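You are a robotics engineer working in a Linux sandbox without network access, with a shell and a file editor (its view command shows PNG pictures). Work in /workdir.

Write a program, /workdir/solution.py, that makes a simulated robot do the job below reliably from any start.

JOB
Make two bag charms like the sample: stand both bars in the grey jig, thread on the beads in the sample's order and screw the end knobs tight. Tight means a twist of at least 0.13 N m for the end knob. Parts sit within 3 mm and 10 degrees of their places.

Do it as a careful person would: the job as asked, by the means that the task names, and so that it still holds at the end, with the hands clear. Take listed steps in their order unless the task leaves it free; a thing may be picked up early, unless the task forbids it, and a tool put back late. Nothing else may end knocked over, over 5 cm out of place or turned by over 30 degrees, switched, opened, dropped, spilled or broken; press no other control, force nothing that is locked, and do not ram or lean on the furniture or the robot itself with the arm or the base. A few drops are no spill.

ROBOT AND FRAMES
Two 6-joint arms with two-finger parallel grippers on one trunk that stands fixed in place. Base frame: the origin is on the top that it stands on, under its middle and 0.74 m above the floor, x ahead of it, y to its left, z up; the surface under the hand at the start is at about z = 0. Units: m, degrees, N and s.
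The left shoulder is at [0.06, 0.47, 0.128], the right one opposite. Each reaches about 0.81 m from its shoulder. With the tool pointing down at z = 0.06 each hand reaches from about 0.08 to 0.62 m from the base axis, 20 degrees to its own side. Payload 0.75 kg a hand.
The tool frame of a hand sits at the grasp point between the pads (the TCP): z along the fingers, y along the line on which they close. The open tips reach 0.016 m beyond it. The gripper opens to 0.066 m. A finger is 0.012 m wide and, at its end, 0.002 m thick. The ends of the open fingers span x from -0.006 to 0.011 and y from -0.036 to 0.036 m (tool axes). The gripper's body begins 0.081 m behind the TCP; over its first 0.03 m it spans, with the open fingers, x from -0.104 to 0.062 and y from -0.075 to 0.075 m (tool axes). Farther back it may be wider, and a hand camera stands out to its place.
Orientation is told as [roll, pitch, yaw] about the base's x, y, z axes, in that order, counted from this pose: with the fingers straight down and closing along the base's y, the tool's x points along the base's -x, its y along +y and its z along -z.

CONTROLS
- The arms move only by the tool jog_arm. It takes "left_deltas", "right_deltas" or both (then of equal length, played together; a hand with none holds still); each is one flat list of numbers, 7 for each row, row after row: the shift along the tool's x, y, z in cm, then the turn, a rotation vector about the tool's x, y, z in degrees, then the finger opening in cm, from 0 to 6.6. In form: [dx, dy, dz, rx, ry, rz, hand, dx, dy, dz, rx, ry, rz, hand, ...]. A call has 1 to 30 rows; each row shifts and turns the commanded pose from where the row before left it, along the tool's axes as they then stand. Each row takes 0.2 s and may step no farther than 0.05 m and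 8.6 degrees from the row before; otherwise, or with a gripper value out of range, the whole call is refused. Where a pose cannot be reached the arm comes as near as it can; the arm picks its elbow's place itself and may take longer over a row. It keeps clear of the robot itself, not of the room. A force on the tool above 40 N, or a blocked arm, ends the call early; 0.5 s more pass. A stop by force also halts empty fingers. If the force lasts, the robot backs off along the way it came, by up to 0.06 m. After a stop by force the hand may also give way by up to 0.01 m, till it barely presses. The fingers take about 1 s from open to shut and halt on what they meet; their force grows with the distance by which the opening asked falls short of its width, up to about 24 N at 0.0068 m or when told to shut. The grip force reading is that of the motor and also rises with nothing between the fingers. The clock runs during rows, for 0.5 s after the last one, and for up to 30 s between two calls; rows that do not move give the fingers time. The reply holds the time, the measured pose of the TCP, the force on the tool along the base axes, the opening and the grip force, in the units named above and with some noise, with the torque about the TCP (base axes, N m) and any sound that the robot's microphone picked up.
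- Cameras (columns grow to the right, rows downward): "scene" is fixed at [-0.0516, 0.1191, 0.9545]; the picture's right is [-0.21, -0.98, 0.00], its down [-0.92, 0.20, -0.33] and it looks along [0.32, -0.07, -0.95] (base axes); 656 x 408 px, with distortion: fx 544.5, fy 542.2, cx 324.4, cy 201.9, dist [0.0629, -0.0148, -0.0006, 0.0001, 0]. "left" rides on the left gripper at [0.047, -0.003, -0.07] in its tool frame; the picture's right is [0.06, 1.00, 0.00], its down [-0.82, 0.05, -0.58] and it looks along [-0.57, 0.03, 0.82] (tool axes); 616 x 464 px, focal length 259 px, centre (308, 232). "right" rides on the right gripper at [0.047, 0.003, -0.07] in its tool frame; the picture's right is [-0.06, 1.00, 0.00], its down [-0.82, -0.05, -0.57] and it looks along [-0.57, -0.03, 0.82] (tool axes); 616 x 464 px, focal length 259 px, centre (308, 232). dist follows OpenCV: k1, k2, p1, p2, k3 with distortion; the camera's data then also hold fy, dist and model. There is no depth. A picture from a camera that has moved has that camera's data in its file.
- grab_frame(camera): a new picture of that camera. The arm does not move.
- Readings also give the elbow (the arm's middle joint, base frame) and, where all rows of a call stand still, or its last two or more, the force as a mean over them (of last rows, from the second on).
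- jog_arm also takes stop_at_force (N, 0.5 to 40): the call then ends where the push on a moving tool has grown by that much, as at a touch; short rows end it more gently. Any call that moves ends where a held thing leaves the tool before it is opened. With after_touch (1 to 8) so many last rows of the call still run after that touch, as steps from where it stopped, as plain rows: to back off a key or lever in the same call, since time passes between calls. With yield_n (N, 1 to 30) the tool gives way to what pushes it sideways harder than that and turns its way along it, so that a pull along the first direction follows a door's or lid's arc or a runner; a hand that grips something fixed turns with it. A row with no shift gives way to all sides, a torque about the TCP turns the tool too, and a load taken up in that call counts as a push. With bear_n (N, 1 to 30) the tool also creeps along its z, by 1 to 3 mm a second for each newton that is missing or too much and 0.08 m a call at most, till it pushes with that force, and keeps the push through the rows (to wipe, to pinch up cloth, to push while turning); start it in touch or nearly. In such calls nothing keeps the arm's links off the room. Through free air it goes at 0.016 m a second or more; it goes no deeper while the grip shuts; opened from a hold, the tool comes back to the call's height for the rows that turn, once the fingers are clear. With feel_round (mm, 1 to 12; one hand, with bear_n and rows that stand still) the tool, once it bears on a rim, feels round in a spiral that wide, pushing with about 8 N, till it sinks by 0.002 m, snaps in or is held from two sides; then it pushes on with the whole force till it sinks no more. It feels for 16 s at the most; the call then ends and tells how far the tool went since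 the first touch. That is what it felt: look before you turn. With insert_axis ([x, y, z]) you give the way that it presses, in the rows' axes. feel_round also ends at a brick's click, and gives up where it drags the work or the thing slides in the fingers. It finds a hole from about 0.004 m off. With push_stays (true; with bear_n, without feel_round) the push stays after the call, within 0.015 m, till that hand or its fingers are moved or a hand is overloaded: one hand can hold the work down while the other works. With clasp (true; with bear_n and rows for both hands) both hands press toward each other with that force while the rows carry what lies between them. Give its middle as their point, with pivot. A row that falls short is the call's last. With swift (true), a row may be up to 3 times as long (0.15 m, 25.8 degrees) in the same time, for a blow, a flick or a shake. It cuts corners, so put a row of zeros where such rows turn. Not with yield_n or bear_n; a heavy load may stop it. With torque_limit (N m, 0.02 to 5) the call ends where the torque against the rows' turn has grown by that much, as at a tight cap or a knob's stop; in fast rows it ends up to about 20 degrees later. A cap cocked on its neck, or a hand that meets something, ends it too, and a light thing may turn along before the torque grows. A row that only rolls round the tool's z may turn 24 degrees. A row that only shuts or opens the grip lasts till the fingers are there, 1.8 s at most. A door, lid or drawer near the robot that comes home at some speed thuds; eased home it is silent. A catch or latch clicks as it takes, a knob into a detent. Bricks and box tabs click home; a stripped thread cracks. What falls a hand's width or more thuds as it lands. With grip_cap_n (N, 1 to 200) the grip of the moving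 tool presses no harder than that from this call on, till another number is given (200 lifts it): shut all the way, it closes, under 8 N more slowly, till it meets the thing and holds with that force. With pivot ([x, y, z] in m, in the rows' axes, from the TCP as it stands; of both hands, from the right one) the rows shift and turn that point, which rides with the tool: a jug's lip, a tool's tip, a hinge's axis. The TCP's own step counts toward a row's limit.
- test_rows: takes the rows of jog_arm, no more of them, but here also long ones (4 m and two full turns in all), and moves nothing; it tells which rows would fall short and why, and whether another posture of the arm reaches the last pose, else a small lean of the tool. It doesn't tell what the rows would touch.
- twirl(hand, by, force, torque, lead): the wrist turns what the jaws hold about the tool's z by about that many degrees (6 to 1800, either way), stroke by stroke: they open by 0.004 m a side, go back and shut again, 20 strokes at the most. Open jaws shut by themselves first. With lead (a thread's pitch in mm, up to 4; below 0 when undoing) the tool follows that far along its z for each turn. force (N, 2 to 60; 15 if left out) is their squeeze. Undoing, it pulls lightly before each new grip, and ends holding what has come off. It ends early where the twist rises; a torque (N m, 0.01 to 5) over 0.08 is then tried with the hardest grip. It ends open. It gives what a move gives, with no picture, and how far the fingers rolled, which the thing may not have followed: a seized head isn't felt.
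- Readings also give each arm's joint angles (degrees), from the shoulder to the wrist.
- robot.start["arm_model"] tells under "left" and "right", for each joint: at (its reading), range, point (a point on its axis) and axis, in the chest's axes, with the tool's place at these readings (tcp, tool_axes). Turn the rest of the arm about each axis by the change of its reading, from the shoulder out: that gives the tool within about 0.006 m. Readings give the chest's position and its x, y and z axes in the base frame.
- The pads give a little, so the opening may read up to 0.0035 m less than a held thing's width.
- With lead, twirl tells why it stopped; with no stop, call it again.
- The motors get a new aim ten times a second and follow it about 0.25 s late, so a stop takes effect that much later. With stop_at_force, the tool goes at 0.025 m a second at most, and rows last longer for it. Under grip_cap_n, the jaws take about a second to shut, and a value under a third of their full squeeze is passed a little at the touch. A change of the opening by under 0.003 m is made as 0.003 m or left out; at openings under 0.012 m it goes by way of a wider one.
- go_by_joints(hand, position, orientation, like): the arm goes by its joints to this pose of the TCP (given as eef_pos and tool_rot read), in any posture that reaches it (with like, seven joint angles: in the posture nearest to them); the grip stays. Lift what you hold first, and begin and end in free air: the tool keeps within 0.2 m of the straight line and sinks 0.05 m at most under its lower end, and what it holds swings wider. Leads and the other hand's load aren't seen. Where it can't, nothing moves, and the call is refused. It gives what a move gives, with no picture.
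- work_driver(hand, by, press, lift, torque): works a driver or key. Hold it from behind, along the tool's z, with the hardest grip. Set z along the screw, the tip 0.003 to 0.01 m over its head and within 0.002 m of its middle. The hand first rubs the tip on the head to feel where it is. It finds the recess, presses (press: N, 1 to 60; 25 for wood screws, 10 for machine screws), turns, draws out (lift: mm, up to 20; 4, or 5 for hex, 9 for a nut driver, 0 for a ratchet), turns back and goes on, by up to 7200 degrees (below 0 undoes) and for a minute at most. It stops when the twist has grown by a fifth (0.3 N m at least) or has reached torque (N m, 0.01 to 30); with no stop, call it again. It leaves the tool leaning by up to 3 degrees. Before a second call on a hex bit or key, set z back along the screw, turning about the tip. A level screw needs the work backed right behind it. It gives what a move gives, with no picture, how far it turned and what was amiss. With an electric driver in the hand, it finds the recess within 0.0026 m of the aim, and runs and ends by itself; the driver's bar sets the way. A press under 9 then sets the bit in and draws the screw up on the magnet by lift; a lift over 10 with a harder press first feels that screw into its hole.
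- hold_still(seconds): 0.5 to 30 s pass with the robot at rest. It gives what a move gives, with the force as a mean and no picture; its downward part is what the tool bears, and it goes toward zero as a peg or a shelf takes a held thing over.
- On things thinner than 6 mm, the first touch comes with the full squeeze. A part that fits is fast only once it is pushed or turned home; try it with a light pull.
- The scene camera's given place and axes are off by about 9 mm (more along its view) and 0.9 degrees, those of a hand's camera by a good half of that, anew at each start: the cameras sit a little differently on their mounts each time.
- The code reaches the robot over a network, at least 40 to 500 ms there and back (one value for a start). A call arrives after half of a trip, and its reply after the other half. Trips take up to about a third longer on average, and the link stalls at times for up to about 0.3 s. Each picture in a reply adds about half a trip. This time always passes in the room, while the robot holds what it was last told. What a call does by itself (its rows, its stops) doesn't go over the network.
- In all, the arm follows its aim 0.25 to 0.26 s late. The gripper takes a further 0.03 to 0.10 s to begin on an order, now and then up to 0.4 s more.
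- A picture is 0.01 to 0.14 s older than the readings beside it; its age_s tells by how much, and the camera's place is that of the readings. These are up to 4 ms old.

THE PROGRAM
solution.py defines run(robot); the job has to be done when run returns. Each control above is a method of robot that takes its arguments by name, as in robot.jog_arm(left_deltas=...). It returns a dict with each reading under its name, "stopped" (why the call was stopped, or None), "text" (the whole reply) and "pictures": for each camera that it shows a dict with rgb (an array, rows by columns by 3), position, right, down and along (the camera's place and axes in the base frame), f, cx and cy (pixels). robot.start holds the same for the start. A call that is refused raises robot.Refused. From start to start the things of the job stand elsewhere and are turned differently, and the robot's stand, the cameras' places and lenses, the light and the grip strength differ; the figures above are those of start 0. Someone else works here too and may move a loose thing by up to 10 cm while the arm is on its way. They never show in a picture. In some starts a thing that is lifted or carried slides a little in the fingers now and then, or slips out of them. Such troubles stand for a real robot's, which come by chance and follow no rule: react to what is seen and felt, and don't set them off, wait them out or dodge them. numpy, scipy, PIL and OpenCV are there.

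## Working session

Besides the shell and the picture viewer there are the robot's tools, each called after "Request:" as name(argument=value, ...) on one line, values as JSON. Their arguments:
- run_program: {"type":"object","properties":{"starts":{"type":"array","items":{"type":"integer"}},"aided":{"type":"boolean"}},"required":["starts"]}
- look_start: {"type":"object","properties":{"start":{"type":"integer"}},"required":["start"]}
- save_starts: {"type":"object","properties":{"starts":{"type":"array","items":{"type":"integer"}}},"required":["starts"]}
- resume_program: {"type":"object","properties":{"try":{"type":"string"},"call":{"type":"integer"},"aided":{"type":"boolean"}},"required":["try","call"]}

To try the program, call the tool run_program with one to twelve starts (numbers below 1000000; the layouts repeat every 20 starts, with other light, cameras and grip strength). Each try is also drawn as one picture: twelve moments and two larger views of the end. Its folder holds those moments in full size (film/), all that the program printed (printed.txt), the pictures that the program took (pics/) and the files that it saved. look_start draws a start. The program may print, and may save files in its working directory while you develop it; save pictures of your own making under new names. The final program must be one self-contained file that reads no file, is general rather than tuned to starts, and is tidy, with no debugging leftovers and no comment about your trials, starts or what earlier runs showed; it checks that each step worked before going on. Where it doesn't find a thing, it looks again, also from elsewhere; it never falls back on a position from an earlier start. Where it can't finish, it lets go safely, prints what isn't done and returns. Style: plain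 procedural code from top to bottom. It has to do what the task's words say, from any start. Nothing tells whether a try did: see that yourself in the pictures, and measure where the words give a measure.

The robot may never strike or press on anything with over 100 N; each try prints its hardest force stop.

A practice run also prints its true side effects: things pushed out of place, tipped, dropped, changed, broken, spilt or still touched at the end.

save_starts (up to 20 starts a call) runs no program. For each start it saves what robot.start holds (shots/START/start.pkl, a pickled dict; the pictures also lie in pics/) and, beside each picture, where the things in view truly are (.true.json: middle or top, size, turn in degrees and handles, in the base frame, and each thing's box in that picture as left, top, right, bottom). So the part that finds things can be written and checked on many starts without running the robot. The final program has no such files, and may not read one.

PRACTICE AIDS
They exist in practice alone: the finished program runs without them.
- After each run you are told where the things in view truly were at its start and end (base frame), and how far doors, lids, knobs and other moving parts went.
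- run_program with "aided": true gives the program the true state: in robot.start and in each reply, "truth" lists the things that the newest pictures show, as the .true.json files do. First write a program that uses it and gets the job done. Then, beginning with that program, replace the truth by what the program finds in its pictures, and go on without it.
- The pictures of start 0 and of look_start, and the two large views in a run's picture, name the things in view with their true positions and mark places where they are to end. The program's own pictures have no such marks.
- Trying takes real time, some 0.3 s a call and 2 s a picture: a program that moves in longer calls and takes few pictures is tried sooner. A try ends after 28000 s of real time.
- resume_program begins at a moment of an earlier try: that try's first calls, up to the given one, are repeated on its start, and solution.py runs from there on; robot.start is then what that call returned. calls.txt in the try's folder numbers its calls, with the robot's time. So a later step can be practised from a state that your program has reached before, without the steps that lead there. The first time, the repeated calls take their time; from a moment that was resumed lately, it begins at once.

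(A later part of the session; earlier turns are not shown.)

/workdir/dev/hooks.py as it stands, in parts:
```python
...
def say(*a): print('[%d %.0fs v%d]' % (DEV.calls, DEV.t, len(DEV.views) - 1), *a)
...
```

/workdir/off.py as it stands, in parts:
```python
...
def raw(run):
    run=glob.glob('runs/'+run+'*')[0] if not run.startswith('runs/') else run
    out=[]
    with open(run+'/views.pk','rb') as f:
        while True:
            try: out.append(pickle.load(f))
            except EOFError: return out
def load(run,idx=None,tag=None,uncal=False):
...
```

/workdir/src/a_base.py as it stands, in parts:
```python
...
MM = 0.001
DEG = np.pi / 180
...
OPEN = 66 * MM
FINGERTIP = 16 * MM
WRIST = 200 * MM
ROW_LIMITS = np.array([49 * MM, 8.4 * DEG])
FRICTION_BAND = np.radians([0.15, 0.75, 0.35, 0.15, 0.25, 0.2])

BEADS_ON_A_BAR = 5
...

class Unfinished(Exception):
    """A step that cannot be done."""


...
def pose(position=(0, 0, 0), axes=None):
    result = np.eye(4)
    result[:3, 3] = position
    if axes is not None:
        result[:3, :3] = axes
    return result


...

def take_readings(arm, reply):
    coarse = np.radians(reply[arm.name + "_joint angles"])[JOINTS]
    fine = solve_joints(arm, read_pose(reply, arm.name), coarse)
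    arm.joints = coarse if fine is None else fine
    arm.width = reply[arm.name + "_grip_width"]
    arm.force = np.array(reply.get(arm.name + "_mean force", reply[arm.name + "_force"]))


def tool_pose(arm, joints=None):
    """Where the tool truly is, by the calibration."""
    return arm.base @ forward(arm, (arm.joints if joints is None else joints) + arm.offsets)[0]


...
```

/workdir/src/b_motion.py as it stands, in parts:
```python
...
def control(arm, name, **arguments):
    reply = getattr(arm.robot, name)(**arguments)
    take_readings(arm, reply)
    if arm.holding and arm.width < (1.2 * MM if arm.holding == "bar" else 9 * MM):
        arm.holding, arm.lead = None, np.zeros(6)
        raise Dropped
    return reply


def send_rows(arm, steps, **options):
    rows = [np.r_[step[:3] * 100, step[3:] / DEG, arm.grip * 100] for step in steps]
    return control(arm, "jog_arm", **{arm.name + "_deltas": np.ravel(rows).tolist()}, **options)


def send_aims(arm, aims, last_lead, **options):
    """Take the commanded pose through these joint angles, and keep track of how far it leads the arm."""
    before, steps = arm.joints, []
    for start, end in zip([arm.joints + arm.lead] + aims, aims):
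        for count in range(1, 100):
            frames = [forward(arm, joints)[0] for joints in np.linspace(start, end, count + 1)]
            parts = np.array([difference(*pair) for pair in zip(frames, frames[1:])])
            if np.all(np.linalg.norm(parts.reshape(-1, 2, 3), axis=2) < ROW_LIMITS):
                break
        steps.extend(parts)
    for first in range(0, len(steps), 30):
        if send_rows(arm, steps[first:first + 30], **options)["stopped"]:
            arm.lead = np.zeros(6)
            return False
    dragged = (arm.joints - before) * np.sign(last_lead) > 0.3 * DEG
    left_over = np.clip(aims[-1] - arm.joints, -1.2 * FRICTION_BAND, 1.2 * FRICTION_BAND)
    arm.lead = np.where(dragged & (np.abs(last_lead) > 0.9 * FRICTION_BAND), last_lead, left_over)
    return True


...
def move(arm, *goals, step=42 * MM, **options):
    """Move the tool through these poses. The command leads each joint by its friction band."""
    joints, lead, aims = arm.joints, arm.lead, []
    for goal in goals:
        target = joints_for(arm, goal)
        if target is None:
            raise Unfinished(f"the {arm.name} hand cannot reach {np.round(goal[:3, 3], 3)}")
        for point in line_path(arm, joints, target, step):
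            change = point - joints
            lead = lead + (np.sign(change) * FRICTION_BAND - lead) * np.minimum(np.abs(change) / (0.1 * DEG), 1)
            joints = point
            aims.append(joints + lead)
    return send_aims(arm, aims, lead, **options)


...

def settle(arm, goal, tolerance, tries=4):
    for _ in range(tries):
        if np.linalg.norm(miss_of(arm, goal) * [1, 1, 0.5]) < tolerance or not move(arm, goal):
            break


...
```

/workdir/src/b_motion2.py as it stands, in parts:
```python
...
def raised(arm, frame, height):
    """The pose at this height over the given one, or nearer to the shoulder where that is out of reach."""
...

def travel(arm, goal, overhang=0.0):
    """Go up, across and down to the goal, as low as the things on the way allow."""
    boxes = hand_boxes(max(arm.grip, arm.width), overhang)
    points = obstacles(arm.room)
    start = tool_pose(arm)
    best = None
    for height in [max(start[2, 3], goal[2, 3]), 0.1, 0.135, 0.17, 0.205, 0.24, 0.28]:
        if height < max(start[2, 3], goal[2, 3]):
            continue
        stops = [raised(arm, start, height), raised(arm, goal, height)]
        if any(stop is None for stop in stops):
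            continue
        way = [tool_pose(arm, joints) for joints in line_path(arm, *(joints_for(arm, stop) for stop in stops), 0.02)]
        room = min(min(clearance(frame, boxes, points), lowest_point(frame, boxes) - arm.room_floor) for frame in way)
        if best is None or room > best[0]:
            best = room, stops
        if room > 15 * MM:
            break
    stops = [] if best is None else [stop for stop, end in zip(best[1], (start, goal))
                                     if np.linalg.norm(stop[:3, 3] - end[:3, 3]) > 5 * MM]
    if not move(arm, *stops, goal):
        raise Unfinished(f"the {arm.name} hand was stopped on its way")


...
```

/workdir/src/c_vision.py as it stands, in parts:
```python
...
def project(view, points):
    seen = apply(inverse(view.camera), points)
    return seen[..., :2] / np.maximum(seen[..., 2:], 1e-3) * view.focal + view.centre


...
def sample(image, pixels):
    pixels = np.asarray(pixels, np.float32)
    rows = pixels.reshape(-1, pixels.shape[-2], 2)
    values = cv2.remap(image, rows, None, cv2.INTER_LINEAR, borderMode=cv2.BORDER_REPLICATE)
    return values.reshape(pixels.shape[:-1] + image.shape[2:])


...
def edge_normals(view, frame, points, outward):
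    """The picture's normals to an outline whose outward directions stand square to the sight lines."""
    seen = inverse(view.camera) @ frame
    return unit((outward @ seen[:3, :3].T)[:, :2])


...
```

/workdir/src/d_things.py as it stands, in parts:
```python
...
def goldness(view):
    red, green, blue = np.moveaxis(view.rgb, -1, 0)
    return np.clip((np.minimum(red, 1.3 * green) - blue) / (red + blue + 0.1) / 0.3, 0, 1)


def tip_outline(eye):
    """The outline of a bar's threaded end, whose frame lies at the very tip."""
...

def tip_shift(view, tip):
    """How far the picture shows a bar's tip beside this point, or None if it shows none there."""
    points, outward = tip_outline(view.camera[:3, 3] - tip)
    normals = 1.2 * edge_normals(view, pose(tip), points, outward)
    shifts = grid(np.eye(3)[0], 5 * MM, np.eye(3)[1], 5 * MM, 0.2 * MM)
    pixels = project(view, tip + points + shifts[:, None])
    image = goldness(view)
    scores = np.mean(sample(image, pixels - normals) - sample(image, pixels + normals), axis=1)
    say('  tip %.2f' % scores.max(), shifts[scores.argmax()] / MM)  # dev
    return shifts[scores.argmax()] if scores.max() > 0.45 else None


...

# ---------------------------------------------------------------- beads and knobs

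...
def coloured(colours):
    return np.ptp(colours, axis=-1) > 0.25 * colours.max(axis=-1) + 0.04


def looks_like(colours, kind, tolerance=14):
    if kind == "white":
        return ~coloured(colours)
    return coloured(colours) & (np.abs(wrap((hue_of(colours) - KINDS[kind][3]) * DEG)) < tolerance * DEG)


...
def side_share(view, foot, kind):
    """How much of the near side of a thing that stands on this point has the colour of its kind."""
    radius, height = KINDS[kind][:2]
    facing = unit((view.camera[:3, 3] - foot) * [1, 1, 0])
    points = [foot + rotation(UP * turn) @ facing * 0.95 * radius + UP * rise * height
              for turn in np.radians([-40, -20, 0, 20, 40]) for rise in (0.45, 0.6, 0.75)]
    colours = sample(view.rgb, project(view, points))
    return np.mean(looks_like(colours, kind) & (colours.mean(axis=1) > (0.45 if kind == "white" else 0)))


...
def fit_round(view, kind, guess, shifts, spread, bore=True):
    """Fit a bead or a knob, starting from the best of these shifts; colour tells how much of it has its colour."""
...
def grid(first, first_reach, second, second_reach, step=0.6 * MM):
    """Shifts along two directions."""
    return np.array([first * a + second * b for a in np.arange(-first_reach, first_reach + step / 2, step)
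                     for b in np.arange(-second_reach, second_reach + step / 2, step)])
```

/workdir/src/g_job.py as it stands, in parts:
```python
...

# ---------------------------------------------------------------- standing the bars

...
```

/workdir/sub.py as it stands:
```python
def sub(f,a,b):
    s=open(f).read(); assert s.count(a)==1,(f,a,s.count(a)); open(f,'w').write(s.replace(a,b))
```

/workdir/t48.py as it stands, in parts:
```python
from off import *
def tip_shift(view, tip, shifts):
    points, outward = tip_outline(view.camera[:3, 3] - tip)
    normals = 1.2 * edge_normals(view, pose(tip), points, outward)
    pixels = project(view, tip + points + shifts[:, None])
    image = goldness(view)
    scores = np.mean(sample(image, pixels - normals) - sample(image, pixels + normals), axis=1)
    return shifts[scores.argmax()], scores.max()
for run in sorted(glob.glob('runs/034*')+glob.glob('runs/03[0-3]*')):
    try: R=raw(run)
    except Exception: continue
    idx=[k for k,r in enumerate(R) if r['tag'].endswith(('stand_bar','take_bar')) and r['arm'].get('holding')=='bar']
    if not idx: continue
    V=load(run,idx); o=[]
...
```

View /workdir/v/a.png

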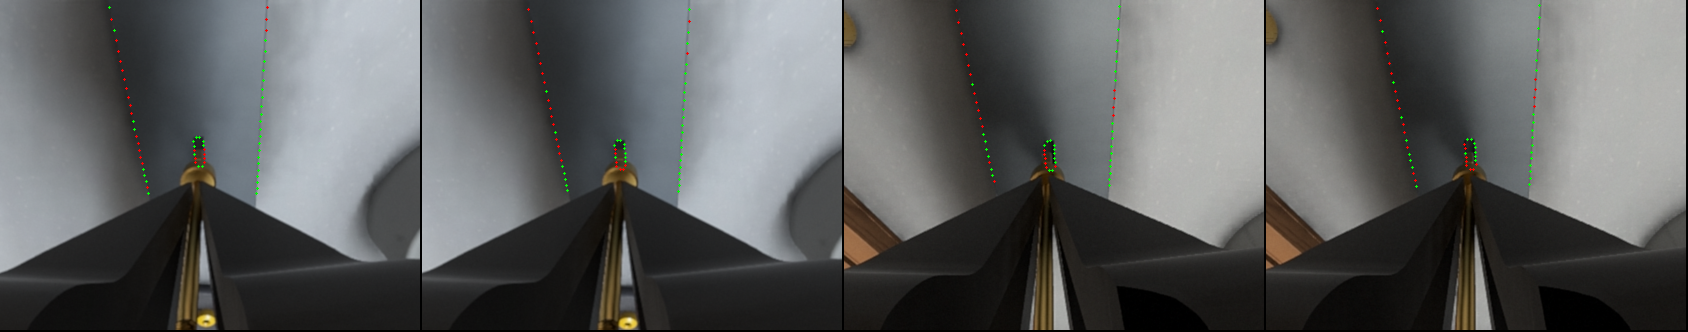

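```bash
cd /workdir && rm -rf src_bak4 && cp -r src src_bak4 && python - <<'E'
import re
from sub import sub
s=open('src/g_job.py').read()
i=s.index('# ---------------------------------------------------------------- standing the bars')
open('src/f_room.py','w').write(s[:i].rstrip()+'\n')
import os; os.remove('src/g_job.py')
for f in os.listdir('src'):
    if f.endswith('.py'):
        t=open('src/'+f).read(); open('src/'+f,'w').write(t.replace('Unfinished','Trouble'))
sub('src/a_base.py','''class Trouble(Exception):
    """A step that cannot be done."""


class Dropped(Exception):''','''class Trouble(Exception):
    """A step has not worked."""


class Dropped(Trouble):''')
sub('src/a_base.py','FRICTION_BAND = np.radians([0.15, 0.75, 0.35, 0.15, 0.25, 0.2])\n','')
sub('src/a_base.py','FINGERTIP = 16 * MM\n','FINGERTIP, PAD_WIDTH = 16 * MM, 13 * MM\n')
sub('src/b_motion.py','''    take_readings(arm, reply)
    if arm.holding and''','''    take_readings(arm, reply)
    if arm.holding and reply["stopped"]:
        take_readings(arm, arm.robot.hold_still(seconds=0.5))
    if arm.holding and''')
sub('src/b_motion.py','''        arm.holding, arm.lead = None, np.zeros(6)
        raise Dropped
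''','''        lost, arm.holding, arm.lead = arm.holding, None, np.zeros(6)
        raise Dropped(f"a {lost} part has slipped out of the {arm.name} hand")
''')
sub('src/b_motion.py','''def send_aims(''','''def friction_band(joints):
    """How far the command must lead each joint before it moves; for the shoulder this grows with the reach."""
    return np.radians([0.1, 0.55, 0.4, 0.22, 0.25, 0.08]) + [0, 0.008 * joints[1], 0, 0, 0, 0]


def send_aims(''')
sub('src/b_motion.py','''    left_over = np.clip(aims[-1] - arm.joints, -1.2 * FRICTION_BAND, 1.2 * FRICTION_BAND)
    arm.lead = np.where(dragged & (np.abs(last_lead) > 0.9 * FRICTION_BAND), last_lead, left_over)''','''    band = friction_band(arm.joints)
    left_over = np.clip(aims[-1] - arm.joints, -1.3 * band, 1.3 * band)
    arm.lead = np.where(dragged & (np.abs(last_lead) > 0.9 * band), last_lead, left_over)''')
sub('src/b_motion.py','''lead = lead + (np.sign(change) * FRICTION_BAND - lead) * np.minimum(np.abs(change) / (0.1 * DEG), 1)''','''share = np.minimum(np.abs(change) / (0.1 * DEG), 1)
            lead = lead + (np.sign(change) * friction_band(point) - lead) * share''')
sub('src/b_motion.py','''def settle(arm, goal, tolerance, tries=4):''','''def settle(arm, goal, tolerance, tries):''')
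sub('src/b_motion2.py','''def travel(arm, goal, overhang=0.0):''','''def lift(arm, rise):
    """Raise the hand by this much."""
    frame = tool_pose(arm)
    goal = raised(arm, frame, frame[2, 3] + rise)
    if goal is None:
        send_rows(arm, [np.r_[frame[2, :3] * rise / 5, 0, 0, 0]] * 5)
    else:
        move(arm, goal)


def lower(arm, goal_at, heights):
    for height in heights:
        move(arm, goal_at(height))


def travel(arm, goal, overhang=0.0):''')
# things
s=open('src/d_things.py').read()
i=s.index('def tip_shift('); j=s.index('# ---------------------------------------------------------------- beads and knobs')
s=s[:i]+'''def tip_shift(view, tip, shifts):
    """The one of these shifts by which the picture shows a bar's tip beside this point; zero if it shows none."""
    points, outward = tip_outline(view.camera[:3, 3] - tip)
    normals = 1.2 * edge_normals(view, pose(tip), points, outward)
    pixels = project(view, tip + points + shifts[:, None])
    image = goldness(view)
    scores = np.mean(sample(image, pixels - normals) - sample(image, pixels + normals), axis=1)
    say('  tip %.2f' % scores.max(), shifts[scores.argmax()] / MM)  # dev
    return shifts[scores.argmax()] * (scores.max() > 0.46)


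'''+s[j:]
open('src/d_things.py','w').write(s)
sub('src/d_things.py','''        return ~coloured(colours)
''','''        return ~coloured(colours) & (colours.mean(axis=-1) > 0.45)
''')
sub('src/d_things.py','''    colours = sample(view.rgb, project(view, points))
    return np.mean(looks_like(colours, kind) & (colours.mean(axis=1) > (0.45 if kind == "white" else 0)))''','''    return looks_like(sample(view.rgb, project(view, points)), kind).mean()''')
E
cat > t49.py <<'E'
from off import *
o=[]
for run in sorted(glob.glob('runs/034*')+glob.glob('runs/032*')):
    R=raw(run); idx=[k for k,r in enumerate(R) if r['tag'].endswith('pick_up') and r['arm']['name']=='left']
    V=load(run,idx); g=[]
    for k in idx:
        v=V[k]
        for t in v.job.loose:
            if t.kind=='white' and np.linalg.norm((t.pose[:3,3]-v.tool[:3,3])[:2])<0.008:
                fit=fit_round(v,'white',t.pose,grid(np.eye(3)[0],0.004,np.eye(3)[1],0.004),np.r_[3*MM,3*MM,2*MM,[0.01*DEG]*3])
                middle = project(v, fit.pose[:3, 3]); inner = middle + (fit.pixels[:40] - middle) * np.array([0.55, 0.8])[:, None, None]
                around=middle + (fit.pixels[:40] - middle)*1.4
                g.append('%.2f/%.2f/c%.1f'%(np.median(sample(v.grey,inner)),np.median(sample(v.grey,around)),fit.colour))
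    print(run[5:],' '.join(g[:8]))
E
python t49.py
```

```text
032_start1 0.99/0.40/c0.8 0.80/0.39/c0.7 0.77/0.49/c0.6 0.90/0.31/c0.9 0.66/0.27/c0.8 0.61/0.33/c0.7
032_start2 1.16/0.37/c1.0 0.80/0.26/c1.0 0.55/0.15/c0.8
032_start4 1.09/0.38/c0.9 0.88/0.35/c0.8 0.74/0.31/c0.8 0.91/0.28/c1.0 0.64/0.24/c0.9 0.51/0.21/c0.8
032_start5 0.97/0.35/c0.9 0.68/0.32/c0.8 0.62/0.33/c0.6 0.92/0.29/c1.0 0.67/0.25/c0.8 0.41/0.17/c0.4
032_start6 1.04/0.34/c1.0 0.81/0.25/c1.0 0.77/0.23/c0.9 1.29/0.44/c1.0 0.98/0.30/c1.0 0.87/0.27/c1.0
032_start7 1.08/0.34/c1.0 0.86/0.27/c1.0 0.72/0.20/c1.0 1.02/0.31/c1.0 0.78/0.25/c1.0 0.94/0.30/c1.0
034_start25 1.05/0.38/c0.9 0.82/0.37/c0.8 0.73/0.38/c0.8 0.91/0.28/c1.0 0.70/0.26/c1.0 0.53/0.22/c0.9
034_start28 1.16/0.41/c1.0 0.96/0.41/c0.9 1.03/0.45/c1.0 0.98/0.30/c1.0 0.87/0.30/c1.0 0.88/0.34/c1.0
034_start29 1.11/0.38/c0.9 0.69/0.33/c0.8 0.80/0.44/c0.8 1.07/0.37/c0.9 0.71/0.33/c0.8 0.66/0.37/c0.7
034_start30 1.09/0.39/c0.9 0.80/0.34/c0.8 0.81/0.37/c0.7 0.93/0.31/c1.0 0.81/0.28/c0.9 0.70/0.23/c0.8
034_start31 0.92/0.29/c1.0 0.56/0.21/c0.8 0.43/0.16/c0.4 0.81/0.28/c0.9 0.59/0.23/c0.8 0.61/0.24/c0.9 0.91/0.30/c1.0 0.58/0.25/c0.8
034_start32 0.94/0.30/c0.9 1.00/0.36/c0.8 0.95/0.34/c0.8
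034_start33 
034_start34 1.19/0.36/c1.0 0.80/0.28/c1.0 1.25/0.38/c1.0 1.14/0.34/c1.0 0.73/0.27/c1.0 0.64/0.22/c1.0 1.19/0.36/c1.0 0.71/0.26/c1.0
```

```bash
cd /workdir && python - <<'E'
from sub import sub
sub('src/d_things.py','''        return ~coloured(colours) & (colours.mean(axis=-1) > 0.45)
''','''        return ~coloured(colours)
''')
sub('src/d_things.py','''    return looks_like(sample(view.rgb, project(view, points)), kind).mean()''','''    colours = sample(view.rgb, project(view, points))
    return np.mean(looks_like(colours, kind) & (colours.mean(axis=1) > (0.45 if kind == "white" else 0)))''')
E
cat runs/034*/printed.txt runs/032*/printed.txt | grep -E " fit [01]\.[0-9]+ c" | awk '{for(i=1;i<=NF;i++) if($i=="fit"){print $(i-1),$(i+1),substr($(i+2),2),substr($(i+3),2)}}' | python -c "
import sys,numpy as np,collections
d=collections.defaultdict(list)
for l in sys.stdin:
    a=l.split()
    try: d[a[0]].append([float(x) for x in a[1:]])
    except: pass
for k,v in d.items():
    v=np.array(v); print(k,len(v),'score',np.percentile(v[:,0],[0,5,50]).round(2),'colour',np.percentile(v[:,1],[0,5,50]).round(2),'strength',np.percentile(v[:,2],[0,5,50]).round(2))
"; cat runs/034*/printed.txt | grep "  tip " | awk '{print $5}' | sort -n | head -12 | tr '\n' ' '; cat runs/034*/printed.txt | grep -c "bar shows False"; cat runs/034*/printed.txt | grep -c "bar shows True"
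```

```text
teal 87 score [0.41 0.46 0.64] colour [0.76 0.91 1.  ] strength [0.59 0.62 0.72]
white 122 score [0.29 0.38 0.88] colour [0. 1. 1.] strength [0.65 0.78 0.87]
pink 63 score [0.64 0.75 0.93] colour [0.75 0.85 1.  ] strength [0.65 0.71 0.8 ]
yellow 61 score [0.48 0.71 0.91] colour [0.89 0.96 1.  ] strength [0.74 0.78 0.82]
blue 73 score [0.39 0.48 0.64] colour [0.45 0.62 1.  ] strength [0.57 0.6  0.69]
knob 58 score [0.38 0.47 0.78] colour [0.97 1.   1.  ] strength [0.67 0.72 0.76]
0.21 0.22 0.39 0.52 0.53 0.55 0.55 0.56 0.57 0.57 0.57 0.65 0
68
```

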